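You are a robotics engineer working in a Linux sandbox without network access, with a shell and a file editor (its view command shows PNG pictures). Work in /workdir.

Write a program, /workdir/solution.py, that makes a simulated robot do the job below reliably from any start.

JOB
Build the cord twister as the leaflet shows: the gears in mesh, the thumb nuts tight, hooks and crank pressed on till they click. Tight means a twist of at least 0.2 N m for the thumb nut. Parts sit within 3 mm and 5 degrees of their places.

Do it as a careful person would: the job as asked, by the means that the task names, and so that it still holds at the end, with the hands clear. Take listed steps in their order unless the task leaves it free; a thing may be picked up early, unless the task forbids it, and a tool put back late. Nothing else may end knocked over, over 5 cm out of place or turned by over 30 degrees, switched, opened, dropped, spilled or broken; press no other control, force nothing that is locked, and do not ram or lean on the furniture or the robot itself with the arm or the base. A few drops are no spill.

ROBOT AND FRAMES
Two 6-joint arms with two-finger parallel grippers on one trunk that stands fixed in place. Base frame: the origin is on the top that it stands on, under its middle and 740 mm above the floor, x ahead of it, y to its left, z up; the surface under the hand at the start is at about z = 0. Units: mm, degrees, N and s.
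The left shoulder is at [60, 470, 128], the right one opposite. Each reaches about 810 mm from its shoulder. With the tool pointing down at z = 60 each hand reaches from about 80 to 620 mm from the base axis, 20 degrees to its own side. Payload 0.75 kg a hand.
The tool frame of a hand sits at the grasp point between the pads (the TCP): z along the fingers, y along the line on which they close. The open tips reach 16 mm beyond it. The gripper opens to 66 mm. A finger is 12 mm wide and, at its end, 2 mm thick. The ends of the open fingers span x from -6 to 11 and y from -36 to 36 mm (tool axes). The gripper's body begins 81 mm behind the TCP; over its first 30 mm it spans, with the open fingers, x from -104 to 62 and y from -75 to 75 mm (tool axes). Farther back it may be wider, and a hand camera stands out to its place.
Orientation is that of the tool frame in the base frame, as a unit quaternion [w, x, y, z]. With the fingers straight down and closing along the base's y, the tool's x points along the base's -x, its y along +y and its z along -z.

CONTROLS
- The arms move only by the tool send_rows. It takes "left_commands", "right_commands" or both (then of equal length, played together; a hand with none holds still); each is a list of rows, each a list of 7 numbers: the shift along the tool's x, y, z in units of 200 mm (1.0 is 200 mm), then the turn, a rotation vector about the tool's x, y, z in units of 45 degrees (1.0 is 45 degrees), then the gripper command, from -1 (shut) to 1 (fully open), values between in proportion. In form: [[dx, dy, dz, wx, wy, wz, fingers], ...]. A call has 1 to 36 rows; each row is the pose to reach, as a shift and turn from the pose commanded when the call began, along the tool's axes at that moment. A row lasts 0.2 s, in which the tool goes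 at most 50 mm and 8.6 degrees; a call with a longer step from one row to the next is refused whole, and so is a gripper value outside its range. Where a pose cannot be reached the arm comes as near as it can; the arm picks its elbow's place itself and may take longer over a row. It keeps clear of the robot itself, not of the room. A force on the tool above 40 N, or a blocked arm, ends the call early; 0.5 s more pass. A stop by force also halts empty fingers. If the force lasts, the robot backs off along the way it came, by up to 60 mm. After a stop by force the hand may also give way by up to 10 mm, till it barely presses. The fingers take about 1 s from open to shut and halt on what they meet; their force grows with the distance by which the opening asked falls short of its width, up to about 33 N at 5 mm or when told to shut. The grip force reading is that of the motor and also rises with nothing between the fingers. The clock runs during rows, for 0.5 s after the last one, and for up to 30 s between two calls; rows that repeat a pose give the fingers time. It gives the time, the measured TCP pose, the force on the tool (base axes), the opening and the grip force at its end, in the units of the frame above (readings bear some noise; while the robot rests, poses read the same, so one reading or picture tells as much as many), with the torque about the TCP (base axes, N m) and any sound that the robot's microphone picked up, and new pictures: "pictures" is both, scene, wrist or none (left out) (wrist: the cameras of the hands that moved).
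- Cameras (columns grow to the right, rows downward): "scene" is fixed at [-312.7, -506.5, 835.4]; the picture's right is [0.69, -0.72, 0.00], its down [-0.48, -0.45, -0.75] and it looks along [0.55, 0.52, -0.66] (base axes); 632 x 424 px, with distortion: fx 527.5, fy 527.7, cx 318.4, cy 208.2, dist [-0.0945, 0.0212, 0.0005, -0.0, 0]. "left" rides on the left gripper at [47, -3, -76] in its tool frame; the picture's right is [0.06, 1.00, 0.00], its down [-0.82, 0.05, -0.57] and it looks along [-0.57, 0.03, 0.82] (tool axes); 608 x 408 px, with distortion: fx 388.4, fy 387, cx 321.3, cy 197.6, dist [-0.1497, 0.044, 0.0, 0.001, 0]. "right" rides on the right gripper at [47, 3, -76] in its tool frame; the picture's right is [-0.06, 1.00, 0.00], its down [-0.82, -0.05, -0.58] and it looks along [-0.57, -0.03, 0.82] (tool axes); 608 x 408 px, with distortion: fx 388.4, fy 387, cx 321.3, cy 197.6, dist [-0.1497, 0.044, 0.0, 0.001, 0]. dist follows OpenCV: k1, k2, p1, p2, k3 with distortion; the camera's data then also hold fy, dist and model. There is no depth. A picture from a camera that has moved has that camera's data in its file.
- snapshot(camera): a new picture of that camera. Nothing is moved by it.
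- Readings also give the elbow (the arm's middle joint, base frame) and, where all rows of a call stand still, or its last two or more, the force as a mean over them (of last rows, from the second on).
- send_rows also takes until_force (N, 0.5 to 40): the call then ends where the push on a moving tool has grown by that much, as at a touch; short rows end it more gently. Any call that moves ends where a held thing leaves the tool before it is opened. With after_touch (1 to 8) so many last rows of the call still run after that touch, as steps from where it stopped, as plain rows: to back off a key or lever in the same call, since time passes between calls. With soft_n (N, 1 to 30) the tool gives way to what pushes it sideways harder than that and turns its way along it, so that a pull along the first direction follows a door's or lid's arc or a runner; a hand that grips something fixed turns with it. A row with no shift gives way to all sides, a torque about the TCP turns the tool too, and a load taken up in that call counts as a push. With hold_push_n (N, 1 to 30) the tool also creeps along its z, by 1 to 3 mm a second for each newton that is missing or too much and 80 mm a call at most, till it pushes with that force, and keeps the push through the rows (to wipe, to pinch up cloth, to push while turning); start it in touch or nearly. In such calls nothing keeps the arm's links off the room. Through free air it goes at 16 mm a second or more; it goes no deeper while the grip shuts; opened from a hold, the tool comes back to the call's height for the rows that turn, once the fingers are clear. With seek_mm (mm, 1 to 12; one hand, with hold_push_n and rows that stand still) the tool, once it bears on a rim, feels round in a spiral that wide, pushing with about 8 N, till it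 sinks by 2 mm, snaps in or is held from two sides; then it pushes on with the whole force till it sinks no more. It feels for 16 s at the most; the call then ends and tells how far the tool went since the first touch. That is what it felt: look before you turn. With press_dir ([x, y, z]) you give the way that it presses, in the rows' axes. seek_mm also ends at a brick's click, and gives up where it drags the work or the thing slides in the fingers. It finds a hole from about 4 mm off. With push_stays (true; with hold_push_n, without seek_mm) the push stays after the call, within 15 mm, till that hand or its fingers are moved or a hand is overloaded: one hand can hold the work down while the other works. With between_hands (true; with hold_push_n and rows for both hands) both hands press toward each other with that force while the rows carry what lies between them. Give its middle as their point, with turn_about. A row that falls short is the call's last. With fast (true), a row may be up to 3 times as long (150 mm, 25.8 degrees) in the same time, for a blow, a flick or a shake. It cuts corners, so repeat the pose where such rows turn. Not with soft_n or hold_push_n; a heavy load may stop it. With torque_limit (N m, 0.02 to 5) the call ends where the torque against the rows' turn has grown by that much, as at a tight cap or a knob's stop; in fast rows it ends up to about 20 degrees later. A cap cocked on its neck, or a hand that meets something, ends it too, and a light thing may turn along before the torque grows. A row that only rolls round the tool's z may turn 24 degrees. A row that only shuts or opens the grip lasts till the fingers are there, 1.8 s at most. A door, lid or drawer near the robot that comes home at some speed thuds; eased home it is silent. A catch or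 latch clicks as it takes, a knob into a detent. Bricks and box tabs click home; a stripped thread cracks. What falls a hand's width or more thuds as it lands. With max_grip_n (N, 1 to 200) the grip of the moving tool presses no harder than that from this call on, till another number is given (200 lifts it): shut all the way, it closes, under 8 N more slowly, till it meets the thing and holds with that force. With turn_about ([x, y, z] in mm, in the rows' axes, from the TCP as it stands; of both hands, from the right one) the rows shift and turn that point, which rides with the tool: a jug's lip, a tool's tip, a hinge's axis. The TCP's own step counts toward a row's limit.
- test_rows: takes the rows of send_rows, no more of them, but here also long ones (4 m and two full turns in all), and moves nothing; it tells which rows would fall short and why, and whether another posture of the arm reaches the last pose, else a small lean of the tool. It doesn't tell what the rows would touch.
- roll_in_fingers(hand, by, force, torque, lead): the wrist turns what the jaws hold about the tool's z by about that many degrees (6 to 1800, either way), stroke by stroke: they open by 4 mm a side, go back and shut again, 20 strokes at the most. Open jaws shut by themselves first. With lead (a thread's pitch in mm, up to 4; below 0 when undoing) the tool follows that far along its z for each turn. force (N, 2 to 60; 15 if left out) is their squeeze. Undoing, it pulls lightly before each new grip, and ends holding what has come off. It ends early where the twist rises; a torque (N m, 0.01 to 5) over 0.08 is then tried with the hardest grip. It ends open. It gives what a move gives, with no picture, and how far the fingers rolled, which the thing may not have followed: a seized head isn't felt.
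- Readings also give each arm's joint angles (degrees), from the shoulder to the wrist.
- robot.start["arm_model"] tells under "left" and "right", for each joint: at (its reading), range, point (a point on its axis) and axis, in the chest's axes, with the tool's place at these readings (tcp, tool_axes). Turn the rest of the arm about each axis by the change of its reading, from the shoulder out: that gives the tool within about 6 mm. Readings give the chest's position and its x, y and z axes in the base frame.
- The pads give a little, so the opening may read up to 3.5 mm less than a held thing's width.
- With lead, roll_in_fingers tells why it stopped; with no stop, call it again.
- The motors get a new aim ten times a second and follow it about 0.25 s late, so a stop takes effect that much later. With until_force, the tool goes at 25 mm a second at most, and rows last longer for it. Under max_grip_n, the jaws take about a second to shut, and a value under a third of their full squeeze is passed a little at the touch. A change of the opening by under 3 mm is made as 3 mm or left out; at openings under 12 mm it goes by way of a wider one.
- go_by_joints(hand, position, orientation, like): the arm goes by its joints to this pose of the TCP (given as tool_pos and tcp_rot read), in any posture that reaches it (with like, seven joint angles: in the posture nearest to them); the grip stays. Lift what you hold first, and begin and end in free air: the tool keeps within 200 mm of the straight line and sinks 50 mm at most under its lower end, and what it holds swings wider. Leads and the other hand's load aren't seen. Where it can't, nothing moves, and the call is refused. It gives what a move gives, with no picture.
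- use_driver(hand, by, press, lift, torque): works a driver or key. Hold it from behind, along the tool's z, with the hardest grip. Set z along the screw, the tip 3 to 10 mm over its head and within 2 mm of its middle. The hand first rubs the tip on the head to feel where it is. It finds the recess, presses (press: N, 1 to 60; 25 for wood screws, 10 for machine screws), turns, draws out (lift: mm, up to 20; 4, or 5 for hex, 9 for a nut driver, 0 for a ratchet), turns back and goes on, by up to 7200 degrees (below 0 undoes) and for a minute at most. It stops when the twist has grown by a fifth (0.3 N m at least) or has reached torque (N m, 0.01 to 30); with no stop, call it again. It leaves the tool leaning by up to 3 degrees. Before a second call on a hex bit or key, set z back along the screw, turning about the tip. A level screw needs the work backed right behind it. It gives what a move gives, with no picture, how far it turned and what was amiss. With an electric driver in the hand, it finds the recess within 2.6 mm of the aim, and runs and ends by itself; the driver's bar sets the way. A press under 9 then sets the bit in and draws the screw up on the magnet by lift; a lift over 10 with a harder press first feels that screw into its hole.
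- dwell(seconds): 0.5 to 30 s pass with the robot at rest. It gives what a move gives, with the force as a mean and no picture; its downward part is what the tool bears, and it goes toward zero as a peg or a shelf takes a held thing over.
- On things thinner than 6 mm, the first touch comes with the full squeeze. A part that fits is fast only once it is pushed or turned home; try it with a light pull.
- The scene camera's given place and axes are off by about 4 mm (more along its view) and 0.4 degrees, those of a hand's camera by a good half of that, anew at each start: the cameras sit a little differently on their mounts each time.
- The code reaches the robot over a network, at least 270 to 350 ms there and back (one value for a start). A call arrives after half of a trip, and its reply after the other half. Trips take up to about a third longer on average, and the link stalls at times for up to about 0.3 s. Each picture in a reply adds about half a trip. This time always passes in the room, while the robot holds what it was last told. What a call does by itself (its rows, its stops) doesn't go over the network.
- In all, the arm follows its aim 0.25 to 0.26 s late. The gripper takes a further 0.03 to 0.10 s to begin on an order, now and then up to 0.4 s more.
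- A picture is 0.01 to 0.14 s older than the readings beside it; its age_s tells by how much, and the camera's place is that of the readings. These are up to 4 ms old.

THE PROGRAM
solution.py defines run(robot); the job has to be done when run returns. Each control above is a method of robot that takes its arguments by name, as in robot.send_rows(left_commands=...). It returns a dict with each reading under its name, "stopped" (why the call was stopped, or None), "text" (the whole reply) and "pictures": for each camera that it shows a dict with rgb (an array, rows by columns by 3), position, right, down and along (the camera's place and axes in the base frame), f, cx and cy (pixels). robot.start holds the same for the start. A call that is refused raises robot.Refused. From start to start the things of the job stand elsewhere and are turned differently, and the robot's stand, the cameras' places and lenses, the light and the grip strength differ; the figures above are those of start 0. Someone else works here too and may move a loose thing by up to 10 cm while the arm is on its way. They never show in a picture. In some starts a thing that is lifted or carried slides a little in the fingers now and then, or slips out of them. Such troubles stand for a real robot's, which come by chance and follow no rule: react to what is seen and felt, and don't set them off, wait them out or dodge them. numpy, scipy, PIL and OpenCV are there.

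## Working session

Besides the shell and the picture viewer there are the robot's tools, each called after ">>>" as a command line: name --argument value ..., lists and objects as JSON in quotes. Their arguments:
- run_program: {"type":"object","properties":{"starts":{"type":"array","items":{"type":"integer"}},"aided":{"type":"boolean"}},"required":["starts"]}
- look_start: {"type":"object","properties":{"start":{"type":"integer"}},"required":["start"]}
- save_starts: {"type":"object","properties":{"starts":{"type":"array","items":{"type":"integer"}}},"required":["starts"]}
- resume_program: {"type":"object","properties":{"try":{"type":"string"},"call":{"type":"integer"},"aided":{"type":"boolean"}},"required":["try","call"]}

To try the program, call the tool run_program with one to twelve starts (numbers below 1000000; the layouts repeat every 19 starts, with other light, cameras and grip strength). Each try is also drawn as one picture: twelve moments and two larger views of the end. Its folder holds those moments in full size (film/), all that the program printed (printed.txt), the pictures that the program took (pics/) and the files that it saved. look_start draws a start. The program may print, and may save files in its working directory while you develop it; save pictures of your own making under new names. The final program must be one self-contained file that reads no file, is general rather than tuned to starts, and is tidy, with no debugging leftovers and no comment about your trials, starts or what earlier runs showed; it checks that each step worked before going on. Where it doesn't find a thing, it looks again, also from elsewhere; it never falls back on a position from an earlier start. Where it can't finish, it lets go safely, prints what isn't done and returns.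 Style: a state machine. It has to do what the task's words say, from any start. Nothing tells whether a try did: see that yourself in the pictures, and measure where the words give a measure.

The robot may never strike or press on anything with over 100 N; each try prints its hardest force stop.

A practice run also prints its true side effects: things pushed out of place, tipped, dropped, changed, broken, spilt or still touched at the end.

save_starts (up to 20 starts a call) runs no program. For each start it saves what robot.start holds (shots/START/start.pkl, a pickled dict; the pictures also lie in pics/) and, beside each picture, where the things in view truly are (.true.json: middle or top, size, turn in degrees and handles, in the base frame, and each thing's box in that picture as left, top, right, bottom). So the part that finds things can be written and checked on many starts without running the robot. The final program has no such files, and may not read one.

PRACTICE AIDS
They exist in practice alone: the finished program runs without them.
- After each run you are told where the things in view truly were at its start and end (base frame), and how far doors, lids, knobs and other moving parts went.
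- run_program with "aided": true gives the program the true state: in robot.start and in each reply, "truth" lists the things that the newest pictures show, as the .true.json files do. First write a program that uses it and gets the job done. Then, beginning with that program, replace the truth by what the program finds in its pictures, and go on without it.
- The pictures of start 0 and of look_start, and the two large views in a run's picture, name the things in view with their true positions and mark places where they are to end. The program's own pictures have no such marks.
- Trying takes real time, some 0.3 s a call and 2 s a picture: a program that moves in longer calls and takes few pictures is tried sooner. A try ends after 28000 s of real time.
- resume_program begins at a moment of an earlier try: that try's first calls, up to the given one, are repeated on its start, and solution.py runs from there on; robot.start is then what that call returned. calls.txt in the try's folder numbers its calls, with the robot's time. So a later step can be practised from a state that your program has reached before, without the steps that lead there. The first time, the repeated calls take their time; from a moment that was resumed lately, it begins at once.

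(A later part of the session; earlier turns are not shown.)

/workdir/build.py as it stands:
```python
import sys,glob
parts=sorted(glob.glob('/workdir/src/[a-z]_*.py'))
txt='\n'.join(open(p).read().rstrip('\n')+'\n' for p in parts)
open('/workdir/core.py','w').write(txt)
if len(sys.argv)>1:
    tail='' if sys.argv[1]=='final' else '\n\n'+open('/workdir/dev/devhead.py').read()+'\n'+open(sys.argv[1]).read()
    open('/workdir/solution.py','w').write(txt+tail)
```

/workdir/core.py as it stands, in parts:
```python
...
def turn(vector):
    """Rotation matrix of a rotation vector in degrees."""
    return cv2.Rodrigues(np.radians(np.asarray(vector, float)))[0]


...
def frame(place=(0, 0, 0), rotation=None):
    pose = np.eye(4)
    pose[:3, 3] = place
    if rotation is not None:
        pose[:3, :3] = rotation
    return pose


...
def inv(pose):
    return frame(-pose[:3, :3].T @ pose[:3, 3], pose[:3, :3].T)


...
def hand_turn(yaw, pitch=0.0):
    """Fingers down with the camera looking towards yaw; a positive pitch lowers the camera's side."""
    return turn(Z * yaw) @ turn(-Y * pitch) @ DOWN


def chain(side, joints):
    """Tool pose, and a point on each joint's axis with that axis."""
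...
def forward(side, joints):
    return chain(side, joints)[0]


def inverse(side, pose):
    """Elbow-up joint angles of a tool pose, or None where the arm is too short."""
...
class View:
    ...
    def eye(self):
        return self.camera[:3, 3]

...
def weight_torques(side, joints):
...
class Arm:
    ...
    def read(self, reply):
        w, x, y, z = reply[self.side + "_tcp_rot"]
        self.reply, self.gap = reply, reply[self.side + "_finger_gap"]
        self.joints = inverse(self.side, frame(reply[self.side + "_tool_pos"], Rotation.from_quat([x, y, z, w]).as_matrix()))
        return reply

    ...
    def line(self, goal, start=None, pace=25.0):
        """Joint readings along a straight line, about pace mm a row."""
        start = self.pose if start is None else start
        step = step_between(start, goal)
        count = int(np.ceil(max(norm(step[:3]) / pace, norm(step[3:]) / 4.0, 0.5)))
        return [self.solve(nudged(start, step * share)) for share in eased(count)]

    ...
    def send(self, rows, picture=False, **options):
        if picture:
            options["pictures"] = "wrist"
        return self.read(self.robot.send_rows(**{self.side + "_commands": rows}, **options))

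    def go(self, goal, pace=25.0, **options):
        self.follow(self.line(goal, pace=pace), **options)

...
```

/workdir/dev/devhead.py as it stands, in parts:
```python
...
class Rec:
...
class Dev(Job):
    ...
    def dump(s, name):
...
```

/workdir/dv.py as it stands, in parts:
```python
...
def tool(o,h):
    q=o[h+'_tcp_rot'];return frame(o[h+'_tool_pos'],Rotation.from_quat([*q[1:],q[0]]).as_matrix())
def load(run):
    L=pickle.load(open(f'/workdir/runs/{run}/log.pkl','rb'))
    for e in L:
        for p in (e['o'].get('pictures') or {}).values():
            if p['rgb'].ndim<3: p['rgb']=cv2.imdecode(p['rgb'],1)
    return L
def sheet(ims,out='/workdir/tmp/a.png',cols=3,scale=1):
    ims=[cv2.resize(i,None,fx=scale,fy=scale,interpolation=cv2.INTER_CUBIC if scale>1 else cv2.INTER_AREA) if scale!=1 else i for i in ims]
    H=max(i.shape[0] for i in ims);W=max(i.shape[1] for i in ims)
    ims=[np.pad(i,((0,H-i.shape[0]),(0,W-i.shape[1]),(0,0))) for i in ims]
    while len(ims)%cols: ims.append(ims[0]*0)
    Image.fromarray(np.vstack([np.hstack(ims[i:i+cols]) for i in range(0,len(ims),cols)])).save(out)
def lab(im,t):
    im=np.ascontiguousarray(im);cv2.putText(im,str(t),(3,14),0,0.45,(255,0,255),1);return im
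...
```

>>> run_program --starts '[3,9]' --aided true

```text
start 3: the program ran to its end; ended at 529 s after 227 calls; force stops 0; side effects: none; picture: runs/008_start3/film.png
truly, at the start (base frame, mm): twister base middle [272.0, 140.0, 29.0], turned -85.0 degrees; middle gear middle [222.0, 508.0, 11.0], turned -104.0 degrees; crank gear middle [211.0, 410.0, 21.0], turned 64.0 degrees; small gear middle [461.0, 243.0, 21.0], turned 106.0 degrees; spacer sleeve middle [454.0, 6.0, 13.0], turned -75.0 degrees; small gear middle [409.0, 539.0, 21.0], turned -161.0 degrees; spacer sleeve middle [282.0, 404.0, 13.0], turned -16.0 degrees; small gear middle [449.0, 306.0, 21.0], turned 15.0 degrees; spacer sleeve middle [396.0, 320.0, 13.0], turned 67.0 degrees; cover plate middle [194.0, -160.0, 13.0], turned 61.0 degrees; thumb nut middle [286.0, 354.0, 7.0], turned -171.0 degrees; cord hook middle [410.0, -144.0, 6.0], turned 2.0 degrees; thumb nut middle [387.0, 255.0, 7.0], turned 79.0 degrees; cord hook middle [428.0, 66.0, 8.0], turned -159.0 degrees; cord hook middle [452.0, 149.0, 8.0], turned 34.0 degrees; hand crank middle [490.0, -182.0, 9.0], turned -104.0 degrees
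truly, at the end (base frame, mm): twister base middle [272.0, 140.0, 29.0], turned -85.0 degrees; middle gear middle [274.0, 116.0, 24.0], turned -174.0 degrees; crank gear middle [269.0, 176.0, 34.0], turned 27.0 degrees; small gear middle [311.0, 142.0, 34.0], turned 140.0 degrees; spacer sleeve middle [226.0, 77.0, 24.0], turned -100.0 degrees; small gear middle [233.0, 134.0, 34.0], turned 110.0 degrees; spacer sleeve middle [264.0, 228.0, 24.0], turned -80.0 degrees; small gear middle [279.0, 70.0, 34.0], turned 49.0 degrees; spacer sleeve middle [329.0, 87.0, 24.0], turned 4.0 degrees; cover plate middle [194.0, -160.0, 13.0], turned 61.0 degrees; thumb nut middle [286.0, 354.0, 7.0], turned -171.0 degrees; thumb nut middle [387.0, 255.0, 7.0], turned 79.0 degrees; cord hook middle [428.0, 66.0, 8.0], turned -159.0 degrees; cord hook middle [452.0, 149.0, 8.0], turned 34.0 degrees; hand crank middle [490.0, -182.0, 9.0], turned -104.0 degrees; white bracelet middle [308.0, -400.0, 9.0], turned -2.0 degrees
built 8 calls 228

start 9: the program ran to its end; ended at 527 s after 225 calls; force stops 0; side effects: none; picture: runs/008_start9/film.png
truly, at the start (base frame, mm): twister base middle [297.0, 154.0, 29.0], turned -94.0 degrees; middle gear middle [434.0, 238.0, 11.0], turned 160.0 degrees; crank gear middle [77.0, 273.0, 21.0], turned -20.0 degrees; small gear middle [252.0, 378.0, 21.0], turned 152.0 degrees; spacer sleeve middle [326.0, 510.0, 13.0], turned 5.0 degrees; small gear middle [229.0, 456.0, 21.0], turned 10.0 degrees; spacer sleeve middle [336.0, 432.0, 13.0], turned 150.0 degrees; small gear middle [158.0, 279.0, 21.0], turned -170.0 degrees; spacer sleeve middle [291.0, 443.0, 13.0], turned 126.0 degrees; cover plate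 middle [261.0, -126.0, 13.0], turned -89.0 degrees; thumb nut middle [363.0, 351.0, 7.0], turned 88.0 degrees; cord hook middle [428.0, -192.0, 8.0], turned -127.0 degrees; thumb nut middle [102.0, -15.0, 7.0], turned -64.0 degrees; cord hook middle [421.0, -54.0, 16.0], turned -69.0 degrees; thumb nut middle [175.0, 81.0, 7.0], turned -57.0 degrees; cord hook middle [124.0, 116.0, 8.0], turned 24.0 degrees
truly, at the end (base frame, mm): twister base middle [297.0, 154.0, 29.0], turned -94.0 degrees; middle gear middle [295.0, 129.0, 24.0], turned -170.0 degrees; crank gear middle [300.0, 189.0, 34.0], turned 19.0 degrees; small gear middle [292.0, 84.0, 34.0], turned 131.0 degrees; spacer sleeve middle [241.0, 100.0, 24.0], turned -75.0 degrees; small gear middle [258.0, 155.0, 34.0], turned -49.0 degrees; spacer sleeve middle [345.0, 93.0, 24.0], turned 106.0 degrees; small gear middle [336.0, 149.0, 34.0], turned -171.0 degrees; spacer sleeve middle [303.0, 242.0, 24.0], turned 77.0 degrees; cover plate middle [261.0, -126.0, 13.0], turned -89.0 degrees; thumb nut middle [363.0, 351.0, 7.0], turned 88.0 degrees; cord hook middle [428.0, -192.0, 8.0], turned -127.0 degrees; thumb nut middle [102.0, -15.0, 7.0], turned -64.0 degrees; cord hook middle [421.0, -54.0, 16.0], turned -69.0 degrees; thumb nut middle [175.0, 81.0, 7.0], turned -57.0 degrees; cord hook middle [124.0, 116.0, 8.0], turned 24.0 degrees
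built 8 calls 226
```

```bash
cd /workdir; cat runs/008_start3/notes.txt | cut -c1-260
```

```text
0 SURVEY left  t=0
39  things [('peg board', [371.0, -135.0, 12.0], 0.88), ('roll', [401.0, -306.0, 47.0], 0.67), ('cover', [194.0, -158.0, 12.0], 1.0), ('crank gear', [213.0, 410.0, 22.0], 0.95), ('crank', [490.0, -181.0, 9.0], 0.78), ('small gear', [449.0, 305.0, 22.0], 0.95),
39 CHOOSE right  t=162
39 PLAN right middle gear t=162
40  choice left [15, 0, 0.0] 38 None cpu 0.2
40 LOCATE left middle gear t=199
41  relook middle gear 0.74 [224.77 506.61  10.68] moved [-0.47 -0.08 -0.86] tilt 0.2 n001
41 GRASP left middle gear t=201
43  relook middle gear 0.71 [224.81 506.65  10.59] moved [ 0.05  0.05 -0.09] tilt 0.2 n002
47  gripped 22.7
48  hold 0.64 n228 [-0.21 -0.01 -0.6  -0.83 -0.75 -0.62] sd [0.06 0.05 0.13 0.36 0.28 0.11] gap 22.7 n003
48 CARRY left middle gear t=212
49  hold 0.75 n271 [ 0.26 -0.07 -1.02  0.21  0.67  0.07] sd [0.05 0.04 0.12 0.29 0.26 0.08] gap 22.7 n004
49  base 0.83 n118 [ 0.27  0.16 -0.13 -0.11  0.09 -0.01] n005
49 INSERT left middle gear t=219
56  over [ 0.03  0.09 23.15]
57  down 19.0 [-0.48 -0.46 19.29]
58  down 16.0 [-0.26 -0.26 15.49]
59  down 12.0 [-0.19  0.33 14.28]
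61 CHECK left middle gear t=236
62  base 0.88 n257 [ 0.26  0.08  0.07 -0.11 -0.02  0.03] n006
62  built middle gear 0.76 n156 [-0.12  0.09  0.24  0.16 -0.38  0.09]
62 CHOOSE left  t=238
62 PLAN left crank gear t=238
62  choice left [345, 0, 0.0] 38 None cpu 0.1
62 LOCATE left crank gear t=238
63  relook crank gear 0.86 [212.95 410.11  20.86] moved [-0.45 -0.03 -0.81] tilt 0.2 n007
63 GRASP left crank gear t=242
65  relook crank gear 0.85 [213.11 410.35  21.38] moved [0.16 0.24 0.52] tilt 0.4 n008
72  gripped 23.0
73  hold 0.80 n253 [ 0.37  0.11 -0.84 -0.52 -0.31 -0.33] sd [0.06 0.04 0.14 0.14 0.26 0.07] gap 23.0 n009
73 CARRY left crank gear t=256
74  hold 0.84 n269 [ 0.07 -0.01 -0.28  0.09  0.41  0.02] sd [0.05 0.04 0.13 0.14 0.26 0.07] gap 23.0 n010
74  base 0.82 n104 [ 0.01  0.3  -0.29 -0.01  0.04  0.07] n011
74 INSERT left crank gear t=261
80  over [-0.03  0.29 23.49]
81  down 19.0 [-0.02  0.2  20.82]
82  down 16.0 [-0.79 -0.45 14.57]
83  down 12.0 [ 0.05  0.24 14.79]
85 CHECK left crank gear t=277
86  base 0.89 n230 [ 0.09 -0.2  -0.   -0.1  -0.02  0.05] n012
86  built middle gear 0.72 n134 [-0.07  0.09  0.22  0.39 -0.57  0.31]
86  built crank gear 0.87 n189 [ 0.64  0.35 -0.77  0.15 -0.5  -0.46]
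86 CHOOSE left  t=280
86 PLAN left small gear t=280
86  choice left [270, 0, 0.0] 34 None cpu 0.1
86 LOCATE left small gear t=280
87  relook small gear 0.89 [449.53 304.7   20.99] moved [ 0.44 -0.03 -0.64] tilt 0.4 n013
87 GRASP left small gear t=284
89  relook small gear 0.89 [449.78 304.94  21.55] moved [0.25 0.23 0.56] tilt 1.0 n014
96  gripped 18.6
97  hold 0.80 n134 [ 0.14  0.08 -0.4  -0.03 -0.84  0.46] sd [0.08 0.12 0.35 0.32 0.17 0.27] gap 18.6 n015
97 CARRY left small gear t=298
98  hold 0.80 n144 [ 0.47 -0.07 -0.88 -0.3  -0.25 -0.28] sd [0.07 0.11 0.35 0.32 0.16 0.25] gap 18.6 n016
98  base 0.81 n56 [-0.29  0.53 -0.34 -0.03  0.03 -0.03] n017
98 INSERT left small gear t=303
106  over [-0.73 -0.51 23.72]
107  down 19.0 [-0.4  -0.05 20.54]
108  down 16.0 [ 0.07 -0.17 17.54]
109  down 12.0 [-0.13 -0.16 15.33]
111 CHECK left small gear t=321
112  base 0.87 n195 [-0.    0.04  0.03 -0.11 -0.01  0.02] n018
112  built middle gear 0.77 n130 [-0.18  0.07  0.22  0.18 -0.59  0.  ]
112  built crank gear 0.87 n190 [ 0.41  0.03  0.38  0.15 -0.63  0.02]
112  built small gear 0.90 n70 [-0.    0.09  0.66  0.03 -0.51 -0.44]
112 CHOOSE left  t=324
112 PLAN left small gear t=324
112  choice left [270, 0, 0.0] 34 None cpu 0.1
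112 LOCATE left small gear t=324
113  relook small gear 0.88 [461.61 241.27  21.29] moved [ 0.69 -0.22 -0.17] tilt 0.4 n019
113 GRASP left small gear t=328
115  relook small gear 0.85 [461.68 241.41  21.35] moved [0.06 0.13 0.06] tilt 1.0 n020
120  gripped 18.6
121  hold 0.81 n135 [ 0.2   0.11 -0.21  0.07 -0.1   0.  ] sd [0.08 0.13 0.36 0.32 0.18 0.28] gap 18.6 n021
121 CARRY left small gear t=339
122  hold 0.80 n137 [ 0.43 -0.01 -0.79 -0.27 -0.66 -0.14] sd [0.08 0.13 0.38 0.32 0.19 0.27] gap 18.6 n022
122  base 0.89 n51 [ 0.25  0.2  -0.14 -0.03  0.01 -0.1 ] n023
122 INSERT left small gear t=343
127  over [-0.17 -0.08 23.62]
128  down 19.0 [-0.09  0.05 20.42]
129  down 16.0 [-0.47 -0.17 15.35]
130  down 12.0 [-0.39 -0.17 14.92]
132 CHECK left small gear t=357
133  base 0.92 n180 [-0.32  0.23 -0.04 -0.12 -0.03 -0.02] n024
133  built middle gear 0.82 n135 [-0.08  0.11  0.1   0.21 -0.57  0.02]
133  built crank gear 0.88 n191 [ 0.67  0.3  -0.56  0.15 -0.39  0.05]
133  built small gear 0.86 n63 [ 0.    0.07  0.69  0.03 -0.55  0.02]
133  built small gear 0.84 n69 [ 0.13 -0.1   0.75  0.44 -0.5   0.66]
133 CHOOSE left  t=360
133 PLAN left small gear t=360
133  choice left [15, 0, 0.0] 34 None cpu 0.1
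133 LOCATE left small gear t=360
134  relook small gear 0.84 [411.73 536.41  21.06] moved [-0.25  0.36  0.25] tilt 0.2 n025
134 GRASP left small gear t=365
136  relook small gear 0.86 [411.65 536.4   21.36] moved [-0.08 -0.01  0.3 ] tilt 0.6 n026
139  gripped 18.9
140  hold 0.90 n147 [ 0.04  0.06 -0.3  -0.14 -0.53  0.07] sd [0.12 0.08 0.33 0.17 0.32 0.31] gap 18.9 n027
140 CARRY left small gear t=374
141  hold 0.75 n131 [ 0.49  0.04 -0.87  0.05 -0.8  -0.12] sd [0.13 0.09 0.37 0.18 0.33 0.32] gap 18.9 n028
141  base 0.97 n31 [ 0.3   0.43 -0.43  0.02  0.09  0.11] n029
141 INSERT left small gear t=382
147  over [-0.27 -0.13 25.08]
148  down 19.0 [-1.12 -0.5  16.65]
149  down 16.0 [-0.64 -0.1  15.92]
150  down 12.0 [-0.64  0.02 15.56]
152 CHECK left small gear t=397
153  base 0.95 n133 [-0.31  0.32 -0.18 -0.03  0.   -0.05] n030
153  built middle gear 0.82 n122 [ 0.04  0.42 -0.08  0.49 -0.52  0.02]
153  built crank gear 0.86 n187 [ 0.65  0.28 -0.32  0.3  -0.6  -0.07]
153  built small gear 0.87 n68 [-0.03  0.08  0.65 -0.04 -0.55  0.21]
153  built small gear 0.91 n76 [ 0.59  0.11  0.14  0.23 -0.57 -0.16]
153  built small gear 0.81 n80 [ 0.78 -0.13 -0.48 -0.23 -0.58  0.43]
153 CHOOSE left  t=399
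153 PLAN left sleeve t=399
153  choice left [345, 0, 0.0] 30 None cpu 0.1
153 LOCATE left sleeve t=399
154  relook sleeve 0.90 [284.42 403.48  13.02] moved [-0.37 -0.1  -0.23] tilt 0.1 n031
154 GRASP left sleeve t=404
156  relook sleeve 0.88 [284.5  403.52  12.78] moved [ 0.08  0.04 -0.24] tilt 0.5 n032
163  gripped 15.0
164  hold 1.00 n57 [-0.23  0.08  0.41  0.19  1.11  0.16] sd [0.19 0.09 0.63 0.46 0.81 1.81] gap 15.0 n033
164 CARRY left sleeve t=417
165  hold 0.41 n24 [ 0.01  0.01 -0.02  0.01  0.26  0.01] sd [0.29 0.34 0.76 0.93 0.99 1.87] gap 15.0 n034
165  base 0.96 n76 [ 0.68 -0.22 -0.19 -0.02 -0.04  0.01] n035
165 INSERT left sleeve t=422
173  over [ 0.45  1.15 60.49]
174  down 53.3 [-0.21 -0.55 52.45]
175  down 14.0 [ 0.16  0.59 14.99]
176  down 10.0 [ 0.24 -0.28 11.58]
178 CHECK left sleeve t=441
179  base 0.96 n139 [ 0.64 -0.49  0.09 -0.08 -0.03 -0.05] n036
179  built middle gear 0.85 n127 [ 0.14  0.41 -0.29  0.27 -0.59  0.06]
179  built crank gear 0.84 n181 [ 0.75  0.38 -0.78  0.15 -0.54  0.02]
179  built small gear 0.92 n67 [-0.01  0.06  0.58 -0.06 -0.58  0.26]
179  built small gear 0.89 n75 [ 0.09 -0.07  0.73  0.37 -0.33  0.3 ]
179  built small gear 0.86 n91 [ 0.   -0.11  0.95  0.02 -0.92  0.14]
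179  built sleeve 0.47 n20 [ 0.14  0.02  0.36 -0.08  0.01  0.09]
179 CHOOSE left  t=443
179 PLAN left sleeve t=443
179  choice left [345, 0, 0.0] 30 None cpu 0.1
179 LOCATE left sleeve t=443
180  relook sleeve 0.91 [397.59 318.81  12.67] moved [-0.69 -0.64  0.22] tilt 0.2 n037
180 GRASP left sleeve t=448
182  relook sleeve 0.89 [397.49 319.17  12.36] moved [-0.1   0.36 -0.3 ] tilt 0.6 n038
185  gripped 14.7
186  hold 1.00 n44 [-0.95  0.1  -0.67  0.1   1.08 -0.05] sd [0.25 0.12 0.77 0.54 1.06 1.9 ] gap 14.7 n039
186 CARRY left sleeve t=456
187  hold 0.80 n35 [ 0.    0.01  0.07 -0.01 -0.01 -0.02] sd [0.28 0.14 0.79 0.58 1.1  1.91] gap 14.4 n040
187  base 1.00 n48 [-0.37  0.34 -0.28  0.02  0.03  0.1 ] n041
187 INSERT left sleeve t=461
195  over [ 1.66  0.67 61.5 ]
196  down 53.3 [-0.19 -0.08 51.6 ]
197  down 14.0 [ 0.57 -0.1  15.74]
198  down 10.0 [ 0.77  0.03 10.79]
200 CHECK left sleeve t=480
201  base 0.97 n140 [-0.18  0.07  0.06 -0.06 -0.04 -0.03] n042
201  built middle gear 0.80 n114 [ 0.07  0.4  -0.13  0.45 -0.61  0.08]
201  built crank gear 0.86 n190 [ 0.6   0.14 -0.04  0.25 -0.47  0.09]
201  built small gear 0.91 n71 [-0.03  0.11  0.65 -0.05 -0.56  0.2 ]
201  built small gear 0.88 n76 [ 0.1  -0.09  0.8   0.37 -0.53 -0.06]
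201  built small gear 0.84 n85 [ 0.76 -0.11 -0.42 -0.2  -0.78  0.01]
201  built sleeve 0.80 n33 [ 0.7   0.07 -0.14 -0.11  0.1   0.04]
201 CHOOSE left  t=483
201 PLAN left sleeve t=483
201  choice left [315, 15, 0.0] 30 None cpu 0.1
201 LOCATE left sleeve t=483
202  relook sleeve 0.79 [452.72   4.86  12.27] moved [ 0.42 -0.6  -1.77] tilt 0.2 n043
202 GRASP left sleeve t=488
204  relook sleeve 0.82 [453.01   4.75  11.6 ] moved [ 0.3  -0.12 -0.67] tilt 0.1 n044
211  gripped 14.4
212  hold 0.93 n57 [-0.03  0.05  0.29  0.08  0.8  -0.03] sd [0.19 0.21 0.51 1.06 1.04 1.76] gap 14.4 n045
212 CARRY left sleeve t=502
213  hold 0.89 n55 [-0.08  0.01  0.19 -0.14  0.51  0.26] sd [0.18 0.22 0.49 1.05 1.03 1.75] gap 14.4 n046
213  base 0.91 n84 [-0.24  0.26 -0.18 -0.05  0.02 -0.19] n047
213 INSERT left sleeve t=506
221  over [ 0.59  0.21 60.83]
222  down 53.3 [-1.   -0.05 52.95]
223  down 14.0 [-0.46 -0.11 12.73]
224  down 10.0 [ 1.13  0.3  12.01]
226 CHECK left sleeve t=526
227  base 0.97 n155 [-0.23  0.31 -0.09 -0.07  0.01  0.15] n048
227  built middle gear 0.87 n129 [-0.09  0.15  0.25 -0.02 -0.61 -0.16]
227  built crank gear 0.85 n185 [ 0.74  0.25 -0.59  0.13 -0.34 -0.05]
227  built small gear 0.94 n66 [-0.03  0.16  0.64  0.07 -0.52 -0.27]
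227  built small gear 0.83 n74 [ 0.14 -0.13  0.94  0.44 -0.52  0.03]
227  built small gear 0.88 n94 [ 0.08 -0.14  0.91 -0.05 -0.9   0.26]
227  built sleeve 0.82 n33 [ 0.8  -0.02  0.22 -0.13  0.22  0.1 ]
```

View /workdir/runs/008_start3/film.png

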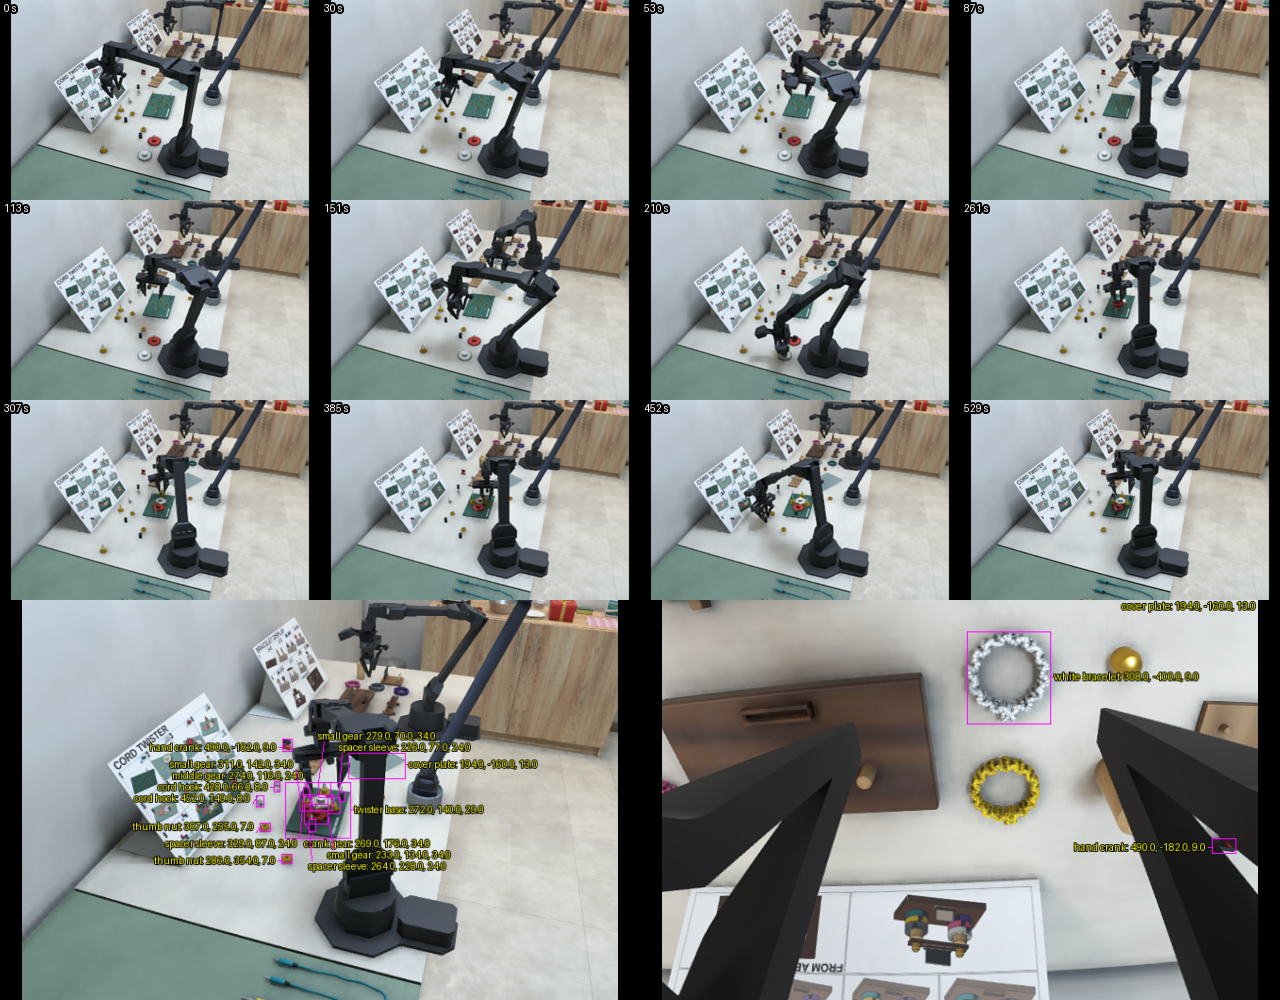

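```bash
cd /workdir && cat > tmp/fr.py <<'EOF'
from dv import *
import sys
run=sys.argv[1];a,b=int(sys.argv[2]),int(sys.argv[3])
L=pickle.load(open(f'runs/{run}/log.pkl','rb'))
h='left';C=tool(L[0]['o'],h);print(L[0]['o']['left_tool_pos'])
print(L[50]['o']['text'])
prevq=None;prevc=None
for i,e in enumerate(L):
    if e['name']=='send_rows' and h+'_commands' in e['args']:
        r=np.array(e['args'][h+'_commands'][-1]);C=C@frame(r[:3]*200,turn(r[3:6]*45))
        qc=inverse(h,C);T=tool(e['o'],h);q=inverse(h,T)
        if a<=i<=b: print(i,len(e['args'][h+'_commands']),'dc',qc-prevc,'dq',q-prevq,'c-q',qc-q,'dT',(T-prevT)[:3,3],'F',e['o']['left_ft_force'])
        prevq,prevc,prevT=q,qc,T
EOF
OMP_NUM_THREADS=1 PYTHONPATH=. python3 tmp/fr.py 008_start3 160 200
```

```text
Traceback (most recent call last):
  File "/workdir/tmp/fr.py", line 1, in <module>
    from dv import *
  File "/workdir/dv.py", line 3, in <module>
    from core import *
  File "/workdir/core.py", line 4, in <module>
    import cv2
ModuleNotFoundError: No module named 'cv2'
```

```bash
cd /workdir && echo $PYTHONPATH; sed -i '1i import sys;sys.path.insert(0,"/workdir")' tmp/fr.py; OMP_NUM_THREADS=1 python3 tmp/fr.py 008_start3 160 200
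```

```text
[389.0, 406.6, 248.7]
time: 220.8
left_tool_pos: [278.7, 119.3, 59.9]
left_tcp_rot: [-0.014, 0.457, 0.889, -0.011]
left_ft_force: [0.6, -0.6, 2.0]
left_torque: [0.02, 0.08, -0.04]
left_finger_gap: 22.7
left_grip_force: 25.8
left_joint angles: [57.1, 17.8, 0.0, 99.2, 2.2, 63.7, 1.7]
left_elbow: [141.0, 346.3, 396.0]
right_tool_pos: [267.3, -420.9, 215.5]
right_tcp_rot: [-0.004, -0.016, 1.0, -0.005]
right_ft_force: [1.6, 0.7, 0.8]
right_torque: [0.06, 0.01, 0.07]
right_finger_gap: 65.9
right_grip_force: 0.1
right_joint angles: [13.7, -27.3, 0.0, 118.6, -0.4, 89.4, 11.8]
right_elbow: [-21.9, -490.1, 422.0]
left joints allow a turn about the tool's z of: [170.0, -170.0]
chest position: [0.1, -0.1, 127.8]
chest axes: [[1.0, 0.0, 0.0], [0.0, 1.0, 0.0], [0.0, 0.0, 1.0]]
160 2 dc [ 0.86  0.81 -1.28 -0.59 -0.78  1.54] dq [-0.11  0.21 -0.6  -0.28 -0.56  0.78] c-q [ 0.74  0.17 -0.26 -0.38  0.18  0.69] dT [ 5.3 -2.7  1.4] F [-4.7, -0.1, 0.9]
161 2 dc [ 0.28 -0.78  1.72 -0.05  0.61  0.05] dq [ 0.57 -0.31  1.11 -0.22  0.45  0.38] c-q [ 0.45 -0.3   0.34 -0.21  0.33  0.36] dT [-8.1  4.  -2.9] F [4.5, -2.8, -1.9]
162 2 dc [-0.98  0.9  -1.8   0.38 -0.68 -1.03] dq [-0.37  0.31 -1.14  0.2  -0.32 -0.52] c-q [-0.16  0.3  -0.32 -0.04 -0.03 -0.15] dT [ 8.  -3.2  3. ] F [-3.9, 2.6, -0.2]
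163 2 dc [0. 0. 0. 0. 0. 0.] dq [-0.27  0.03 -0.03  0.17 -0.1  -0.63] c-q [ 0.11  0.27 -0.29 -0.21  0.07  0.48] dT [ 0.3 -0.8  0. ] F [-1.9, 1.2, -0.7]
164 5 dc [ 1.02 -6.41 -3.9  -0.32 10.21  1.32] dq [ 0.28 -6.19 -3.34 -0.16  9.97  0.98] c-q [ 0.86  0.05 -0.85 -0.38  0.31  0.82] dT [-3.7  1.2 39.6] F [-0.6, -0.7, -3.9]
165 16 dc [-33.84  10.56 -18.36  -0.21   6.86   5.57] dq [-33.06  10.34 -19.45   0.26   7.13   5.55] c-q [ 0.07  0.27  0.23 -0.85  0.03  0.84] dT [ -16.7 -174.8   39.4] F [0.8, 0.5, 3.2]
166 2 dc [-0.34  0.79  1.18 -0.43 -2.27 -1.14] dq [-0.01  0.57  1.44 -0.36 -2.5  -0.31] c-q [-0.26  0.49 -0.03 -0.92  0.27  0.01] dT [-0.6 -0.9 -9.9] F [0.8, -0.4, 1.7]
167 2 dc [-0.31  0.62  0.23  0.42 -0.67 -0.12] dq [-0.23  0.95  0.09  0.14 -0.75 -0.37] c-q [-0.34  0.15  0.11 -0.64  0.35  0.27] dT [ 0.4 -1.7 -5.7] F [1.4, -1.2, 2.7]
168 2 dc [-0.07 -0.92  0.46  0.04 -0.5   0.97] dq [-0.16  0.02  0.21  0.11 -0.18  0.41] c-q [-0.25 -0.79  0.36 -0.72  0.04  0.83] dT [-0.8  0.1 -1.1] F [3.2, -3.6, -0.2]
169 2 dc [ 0.76  1.02  0.54 -0.3  -0.82 -0.89] dq [ 0.09  0.1   0.51 -0.13 -0.65 -0.19] c-q [ 0.42  0.14  0.39 -0.88 -0.13  0.13] dT [-0.4  0.7 -2.9] F [-0.5, -0.5, 3.1]
170 2 dc [-0.    0.05  0.    0.31 -0.17  0.  ] dq [ 0.06  0.1   0.15  0.21 -0.41 -0.03] c-q [ 0.36  0.1   0.25 -0.79  0.11  0.16] dT [ 1.1  0.3 -1.2] F [0.2, -0.4, 2.4]
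171 2 dc [-0.74 -0.91 -1.35 -0.39  0.65  0.78] dq [-0.13  0.04 -0.5  -0.29  0.48  0.36] c-q [-0.25 -0.85 -0.6  -0.89  0.28  0.58] dT [-0.4 -2.   2.1] F [0.1, 1.4, -4.2]
172 2 dc [ 0.74 -0.08  1.57  0.39 -0.64 -1.02] dq [-0.04 -0.12  0.78  0.07 -0.52 -0.42] c-q [ 0.52 -0.81  0.19 -0.58  0.17 -0.02] dT [-1.8  2.1 -3. ] F [4.4, -6.0, 0.4]
173 2 dc [ 0.1   0.91 -1.62  0.08  0.68  0.83] dq [ 0.01 -0.04 -0.69  0.4   0.5   0.16] c-q [ 0.61  0.14 -0.74 -0.9   0.35  0.64] dT [ 2.5 -1.   3.4] F [-3.7, 3.1, -1.2]
174 3 dc [ 0.05  0.59  2.06 -0.58 -1.7  -0.76] dq [ 0.21  0.52  1.12 -0.61 -1.61 -0.33] c-q [ 0.45  0.2   0.2  -0.87  0.25  0.2 ] dT [-1.4  0.7 -8. ] F [1.1, -1.4, 2.0]
175 8 dc [-0.88  4.29  3.36  0.44 -7.58  1.02] dq [-0.13  4.3   3.15  0.43 -7.39  0.17] c-q [-0.3   0.19  0.4  -0.85  0.06  1.06] dT [  1.3  -0.1 -37.5] F [0.7, -0.9, 3.1]
176 2 dc [-0.01  0.55  0.46 -0.37 -0.99  0.08] dq [-0.05  0.32  0.39 -0.15 -0.76  0.16] c-q [-0.26  0.42  0.47 -1.07 -0.17  0.98] dT [-0.8 -0.1 -3.4] F [0.8, 0.9, 7.5]
177 2 dc [0. 0. 0. 0. 0. 0.] dq [-0.09  0.01 -0.01  0.19 -0.06 -0.21] c-q [-0.17  0.41  0.48 -1.27 -0.11  1.19] dT [ 0.2 -0.2  0. ] F [-1.3, 0.3, -0.1]
178 4 dc [ 0.15 -5.75 -5.34  0.08  9.44 -0.04] dq [ 0.   -4.26 -4.42 -0.19  9.07  0.07] c-q [-0.02 -1.08 -0.43 -1.    0.26  1.08] dT [ 0.1 -1.6 42.9] F [-0.4, -0.3, -3.7]
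179 7 dc [ -6.97   5.11 -15.42  -0.03  23.12  -4.56] dq [ -7.03   4.24 -15.4   -0.18  22.94  -3.75] c-q [ 0.04 -0.2  -0.46 -0.85  0.43  0.28] dT [-30.4 -27.7  52.1] F [-3.2, 5.0, -1.1]
180 14 dc [ 33.78   5.68   4.35   0.47 -18.7   -9.08] dq [ 33.45   5.33   3.21  -0.12 -18.18  -8.9 ] c-q [ 0.36  0.15  0.68 -0.25 -0.09  0.1 ] dT [162.2 126.  -53.1] F [0.6, 0.3, 2.1]
181 2 dc [-1.11  1.62  1.78  0.36 -3.51 -0.09] dq [-0.5   1.7   1.74  0.19 -3.38 -0.15] c-q [-0.25  0.07  0.73 -0.08 -0.22  0.17] dT [ -1.1  -2.2 -19.1] F [1.9, 0.2, 2.8]
182 2 dc [ 0.78  2.34  1.91 -0.28 -4.4   0.77] dq [-0.02  2.37  1.72  0.06 -4.06 -0.07] c-q [ 0.55  0.04  0.92 -0.42 -0.56  1.01] dT [  0.4   0.1 -23.1] F [0.9, -1.6, 2.6]
183 2 dc [ 0.15  0.73  0.74 -0.11 -1.64  0.17] dq [-0.08  0.53  0.89  0.08 -1.75  0.14] c-q [ 0.78  0.23  0.77 -0.61 -0.45  1.04] dT [-0.5  0.  -7.3] F [1.4, -1.1, 3.0]
184 2 dc [ 0.23  0.74  0.18 -0.18 -0.78  0.  ] dq [ 0.33  0.79  0.22 -0.5  -0.87  0.3 ] c-q [ 0.67  0.19  0.73 -0.3  -0.36  0.74] dT [ 0.6  0.6 -6. ] F [0.7, -0.2, 3.9]
185 2 dc [0. 0. 0. 0. 0. 0.] dq [ 0.03  0.02  0.14  0.03 -0.26  0.24] c-q [ 0.64  0.17  0.59 -0.33 -0.1   0.49] dT [ 0.1  0.3 -0.7] F [1.6, -2.3, 4.9]
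186 5 dc [-0.7  -5.13 -4.42  0.    7.82 -1.02] dq [ 0.21 -3.84 -3.75 -0.04  7.77 -0.56] c-q [-0.27 -1.12 -0.08 -0.29 -0.05  0.04] dT [ 2.   0.  41.6] F [-0.2, 0.9, -3.3]
187 17 dc [-31.35  13.43 -25.86   0.11  12.19  10.76] dq [-31.53  12.44 -26.33   0.77  12.11  10.32] c-q [-0.09 -0.12  0.39 -0.95  0.04  0.48] dT [ -72.7 -229.4   36.7] F [0.1, 0.0, 2.6]
188 2 dc [ 1.06  0.97  0.2  -0.66 -1.09 -0.98] dq [ 0.66  0.99  0.11 -0.75 -0.94 -0.54] c-q [ 0.31 -0.15  0.48 -0.86 -0.12  0.04] dT [ 3.7 -0.2 -8.5] F [1.0, -1.1, 3.1]
189 2 dc [-0.99  0.23  0.54  0.55 -0.89  1.01] dq [-0.28  0.46  0.15  0.21 -0.5   0.61] c-q [-0.4  -0.38  0.87 -0.52 -0.5   0.44] dT [-0.8 -1.5 -4.5] F [0.0, -0.1, 2.0]
190 2 dc [ 0.01 -1.36  0.71  0.11 -0.87 -1.04] dq [-0.14 -0.1   0.92  0.26 -1.09 -0.75] c-q [-0.26 -1.64  0.66 -0.67 -0.28  0.16] dT [-0.6  0.5 -3.8] F [6.2, -8.2, -1.2]
191 2 dc [ 0.81  1.52  0.06 -0.38 -0.19  1.15] dq [ 0.04  0.13 -0.11 -0.28 -0.27  0.79] c-q [ 0.52 -0.24  0.83 -0.76 -0.2   0.51] dT [ 0.3 -1.5 -0.5] F [-0.6, -2.5, 3.0]
192 2 dc [ 0.09  0.07  0.16  0.38  0.48 -1.08] dq [ 0.15 -0.08  0.51  0.55  0.06 -0.69] c-q [ 0.46 -0.1   0.49 -0.94  0.21  0.11] dT [ 0.8  4.  -2. ] F [-0.8, -0.4, 2.4]
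193 2 dc [-0.74  0.13 -1.55 -0.67  0.01  1.04] dq [-0.2   0.34 -0.96 -0.54  0.37  0.37] c-q [-0.07 -0.3  -0.11 -1.07 -0.16  0.79] dT [-0.8 -4.7  2.1] F [-3.5, 6.2, -0.6]
194 2 dc [ 0.86 -1.49  1.8   0.37 -0.75 -0.75] dq [ 0.08 -0.12  0.86  0.32 -0.59 -0.36] c-q [ 0.7  -1.67  0.84 -1.02 -0.33  0.4 ] dT [ 0.1  2.8 -3.3] F [4.9, -8.4, 0.0]
195 2 dc [ 0.08 -0.07 -1.44 -0.44  0.63  1.03] dq [ 0.17 -0.27 -0.44 -0.5   0.12  0.83] c-q [ 0.62 -1.47 -0.15 -0.96  0.18  0.6 ] dT [ 1.  -1.8  4.5] F [2.2, -3.5, -1.5]
196 3 dc [-0.85  1.84  1.98  0.52 -1.21 -1.21] dq [-0.06  0.68  0.88  0.22 -0.95 -0.66] c-q [-0.17 -0.3   0.95 -0.66 -0.08  0.05] dT [-0.8  1.5 -9.9] F [0.8, -0.9, 2.2]
197 8 dc [-0.09  2.66  3.32  0.03 -6.08  0.9 ] dq [-0.24  2.58  3.08  0.43 -5.83  0.15] c-q [-0.02 -0.22  1.18 -1.06 -0.34  0.79] dT [  0.1  -0.7 -35.9] F [1.7, -2.2, 4.1]
198 2 dc [ 0.89  0.45  0.48 -0.58 -0.84  0.  ] dq [ 0.36  0.22  0.68 -0.83 -1.23  0.59] c-q [ 0.51  0.01  0.98 -0.82  0.06  0.21] dT [ 0.4  0.1 -4.9] F [2.0, -4.8, 8.8]
199 2 dc [0. 0. 0. 0. 0. 0.] dq [-0.05 -0.05  0.08  0.11 -0.25 -0.04] c-q [ 0.56  0.06  0.89 -0.92  0.3   0.25] dT [ 0.2 -0.4  0. ] F [2.1, -3.0, 0.9]
200 4 dc [ 0.1  -4.44 -5.28  0.06  7.62 -0.81] dq [ 0.06 -2.87 -4.24  0.03  8.33 -0.51] c-q [ 0.59 -1.52 -0.14 -0.9  -0.41 -0.05] dT [-1.4  2.3 43.7] F [-0.9, -0.6, -4.0]
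```

```bash
cd /workdir && cat > tmp/fr2.py <<'EOF'
from dv import *
import matplotlib
EOF
python3 tmp/fr2.py 2>&1 | tail -1; cat > tmp/fr2.py <<'EOF'
from dv import *
from scipy.optimize import least_squares
h='left';ims=[]
for run in ('008_start3','008_start9'):
    L=pickle.load(open(f'runs/{run}/log.pkl','rb'))
    D=np.eye(4);R=[]
    for i,e in enumerate(L):
        if e['name']=='send_rows' and h+'_commands' in e['args']:
            r=np.array(e['args'][h+'_commands'][-1]);D=D@frame(r[:3]*200,turn(r[3:6]*45))
            T=tool(e['o'],h);q=inverse(h,T);_,P,A=chain(h,q);F=np.array(e['o']['left_ft_force']);M=np.array(e['o']['left_torque'])
            tau=np.array([a@(np.cross(T[:3,3]-p,F)/1000+M) for p,a in zip(P,A)])
            R.append((D,q,tau,weight_torques(h,q)))
    T0=tool(L[0]['o'],h);q=np.array([r[1] for r in R]);tau=np.array([r[2] for r in R]);W=np.array([r[3] for r in R])
    def res(x,full=False):
        C0=T0@frame(x[:3],turn(x[3:6]));d=np.array([inverse(h,C0@r[0]) for r in R])-q
        m=d-(x[6:12]*tau+x[12:18]+x[18:24]*W)
        return (d,m) if full else m.ravel()
    s=least_squares(res,np.zeros(24),loss='soft_l1',f_scale=0.1);d,m=res(s.x,True)
    print(run,'start off',s.x[:6],'\n deg/Nm',s.x[6:12],'\n off',s.x[12:18],'\n sag',s.x[18:],'\n res',m.std(0),np.median(abs(m),0))
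    print(' tau pct',np.percentile(tau,[5,25,75,95],axis=0))
    row=[]
    for j in range(6):
        im=np.full((300,300,3),255,np.uint8);x=tau[:,j]*s.x[6+j];y=d[:,j]-s.x[12+j]-s.x[18+j]*W[:,j]
        cv2.line(im,(150,0),(150,300),(200,200,200));cv2.line(im,(0,150),(300,150),(200,200,200))
        for a,b in zip(x,y): cv2.circle(im,(int(150+a*100),int(150-b*100)),1,(0,0,0),-1)
        ims.append(lab(im,j))
sheet(ims,cols=6,scale=0.8)
EOF
OMP_NUM_THREADS=1 python3 tmp/fr2.py
```

```text
ModuleNotFoundError: No module named 'matplotlib'
008_start3 start off [-0.73  0.7  -6.87  0.25 -1.23 -0.24] 
 deg/Nm [-0.82 -0.21 -0.24  0.12  0.02 -3.32] 
 off [ 0.27 -0.05  0.3  -0.    0.17  0.1 ] 
 sag [-0.   -0.13 -0.32 -0.19 -0.71 40.9 ] 
 res [0.29 0.49 0.34 0.17 0.3  0.29] [0.21 0.29 0.2  0.1  0.18 0.16]
 tau pct [[-0.52 -1.98 -2.58 -0.28 -1.43 -0.1 ]
 [-0.3  -0.99 -1.31 -0.15 -0.35 -0.04]
 [ 0.16  0.39  0.82  0.08  0.14  0.05]
 [ 0.44  1.41  2.34  0.28  1.4   0.1 ]]
008_start9 start off [ 0.8   0.24 -5.84  0.23 -1.01  0.01] 
 deg/Nm [-0.81 -0.24 -0.28  0.05  0.02 -3.55] 
 off [ 0.02 -0.23  0.74 -0.01  0.2   0.07] 
 sag [ 0.   -0.09 -0.48 -0.3  -0.58 22.09] 
 res [0.28 0.42 0.29 0.16 0.31 0.25] [0.19 0.23 0.2  0.09 0.15 0.18]
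 tau pct [[-0.43 -1.68 -2.38 -0.28 -1.51 -0.11]
 [-0.21 -0.83 -1.22 -0.14 -0.33 -0.07]
 [ 0.21  0.3   0.83  0.15  0.19  0.07]
 [ 0.47  1.27  2.5   0.29  1.39  0.1 ]]
```

```bash
cd /workdir && cat > dev/e3.py <<'EOF'
def run(robot):
    robot = Rec(robot); arm = Arm(robot, 'left'); rng = np.random.default_rng(1); out = []
    for place, yaw in (((300, 130, 110), -50), ((330, 400, 110), 0), ((430, 100, 110), -40)):
        goal = frame(place, hand_turn(yaw)); arm.go(goal)
        for n in (2, 4, 8):
            for k in range(14):
                q0 = arm.joints; band = np.array([0.45, 0.7, 0.65, 0.15, 0.2, 0.37])
                if k == 0: sign = np.ones(6); dc = band * 2.5
                else:
                    new = rng.choice([-1, 1], 6); dc = new * (rng.uniform(0.05, 0.35, 6) + np.where(new != sign, 2 * band, 0)); sign = new
                C0 = inv(forward('left', q0))
                arm.send([arm.row(C0 @ forward('left', q0 + dc * s)) for s in [*(np.arange(1, n + 1) / n), 1]])
                q1 = arm.joints
                if k % 4 == 3: arm.read(robot.dwell(seconds=1.0))
                out.append((place, n, k, dc, q1 - q0, arm.joints - q1, weight_torques('left', q0)))
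            arm.go(goal)
    _pickle.dump(out, open('id.pkl', 'wb')); print('ok')
EOF
python3 build.py dev/e3.py
```

```text
(no output)
```

>>> run_program --starts '[3,9]' --aided true

```text
start 3: the program ran to its end; ended at 322 s after 165 calls; force stops 0; side effects: none; picture: runs/009_start3/film.png
truly, at the start (base frame, mm): twister base middle [272.0, 140.0, 29.0], turned -85.0 degrees; middle gear middle [222.0, 508.0, 11.0], turned -104.0 degrees; crank gear middle [211.0, 410.0, 21.0], turned 64.0 degrees; small gear middle [461.0, 243.0, 21.0], turned 106.0 degrees; spacer sleeve middle [454.0, 6.0, 13.0], turned -75.0 degrees; small gear middle [409.0, 539.0, 21.0], turned -161.0 degrees; spacer sleeve middle [282.0, 404.0, 13.0], turned -16.0 degrees; small gear middle [449.0, 306.0, 21.0], turned 15.0 degrees; spacer sleeve middle [396.0, 320.0, 13.0], turned 67.0 degrees; cover plate middle [194.0, -160.0, 13.0], turned 61.0 degrees; thumb nut middle [286.0, 354.0, 7.0], turned -171.0 degrees; cord hook middle [410.0, -144.0, 6.0], turned 2.0 degrees; thumb nut middle [387.0, 255.0, 7.0], turned 79.0 degrees; cord hook middle [428.0, 66.0, 8.0], turned -159.0 degrees; cord hook middle [452.0, 149.0, 8.0], turned 34.0 degrees; hand crank middle [490.0, -182.0, 9.0], turned -104.0 degrees
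truly, at the end (base frame, mm): twister base middle [272.0, 140.0, 29.0], turned -85.0 degrees; middle gear middle [222.0, 508.0, 11.0], turned -104.0 degrees; crank gear middle [211.0, 410.0, 21.0], turned 64.0 degrees; small gear middle [461.0, 243.0, 21.0], turned 106.0 degrees; spacer sleeve middle [454.0, 6.0, 13.0], turned -75.0 degrees; small gear middle [409.0, 539.0, 21.0], turned -161.0 degrees; spacer sleeve middle [282.0, 404.0, 13.0], turned -16.0 degrees; small gear middle [449.0, 306.0, 21.0], turned 15.0 degrees; spacer sleeve middle [396.0, 320.0, 13.0], turned 67.0 degrees; cover plate middle [194.0, -160.0, 13.0], turned 61.0 degrees; thumb nut middle [286.0, 354.0, 7.0], turned -171.0 degrees; cord hook middle [410.0, -144.0, 6.0], turned 2.0 degrees; thumb nut middle [387.0, 255.0, 7.0], turned 79.0 degrees; cord hook middle [428.0, 66.0, 8.0], turned -159.0 degrees; thumb nut middle [122.0, 27.0, 7.0], turned -167.0 degrees; cord hook middle [452.0, 149.0, 8.0], turned 34.0 degrees
ok

start 9: the program ran to its end; ended at 320 s after 165 calls; force stops 0; side effects: none; picture: runs/009_start9/film.png
truly, at the start (base frame, mm): twister base middle [297.0, 154.0, 29.0], turned -94.0 degrees; middle gear middle [434.0, 238.0, 11.0], turned 160.0 degrees; crank gear middle [77.0, 273.0, 21.0], turned -20.0 degrees; small gear middle [252.0, 378.0, 21.0], turned 152.0 degrees; spacer sleeve middle [326.0, 510.0, 13.0], turned 5.0 degrees; small gear middle [229.0, 456.0, 21.0], turned 10.0 degrees; spacer sleeve middle [336.0, 432.0, 13.0], turned 150.0 degrees; small gear middle [158.0, 279.0, 21.0], turned -170.0 degrees; spacer sleeve middle [291.0, 443.0, 13.0], turned 126.0 degrees; cover plate middle [261.0, -126.0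, 13.0], turned -89.0 degrees; thumb nut middle [363.0, 351.0, 7.0], turned 88.0 degrees; cord hook middle [428.0, -192.0, 8.0], turned -127.0 degrees; thumb nut middle [102.0, -15.0, 7.0], turned -64.0 degrees; cord hook middle [421.0, -54.0, 16.0], turned -69.0 degrees; thumb nut middle [175.0, 81.0, 7.0], turned -57.0 degrees; cord hook middle [124.0, 116.0, 8.0], turned 24.0 degrees
truly, at the end (base frame, mm): twister base middle [297.0, 154.0, 29.0], turned -94.0 degrees; middle gear middle [434.0, 238.0, 11.0], turned 160.0 degrees; crank gear middle [77.0, 273.0, 21.0], turned -20.0 degrees; small gear middle [252.0, 378.0, 21.0], turned 152.0 degrees; spacer sleeve middle [326.0, 510.0, 13.0], turned 5.0 degrees; small gear middle [229.0, 456.0, 21.0], turned 10.0 degrees; spacer sleeve middle [336.0, 432.0, 13.0], turned 150.0 degrees; small gear middle [158.0, 279.0, 21.0], turned -170.0 degrees; spacer sleeve middle [291.0, 443.0, 13.0], turned 126.0 degrees; cover plate middle [261.0, -126.0, 13.0], turned -89.0 degrees; thumb nut middle [363.0, 351.0, 7.0], turned 88.0 degrees; cord hook middle [428.0, -192.0, 8.0], turned -127.0 degrees; thumb nut middle [102.0, -15.0, 7.0], turned -64.0 degrees; cord hook middle [421.0, -54.0, 16.0], turned -69.0 degrees; thumb nut middle [175.0, 81.0, 7.0], turned -57.0 degrees; cord hook middle [124.0, 116.0, 8.0], turned 24.0 degrees
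ok
```

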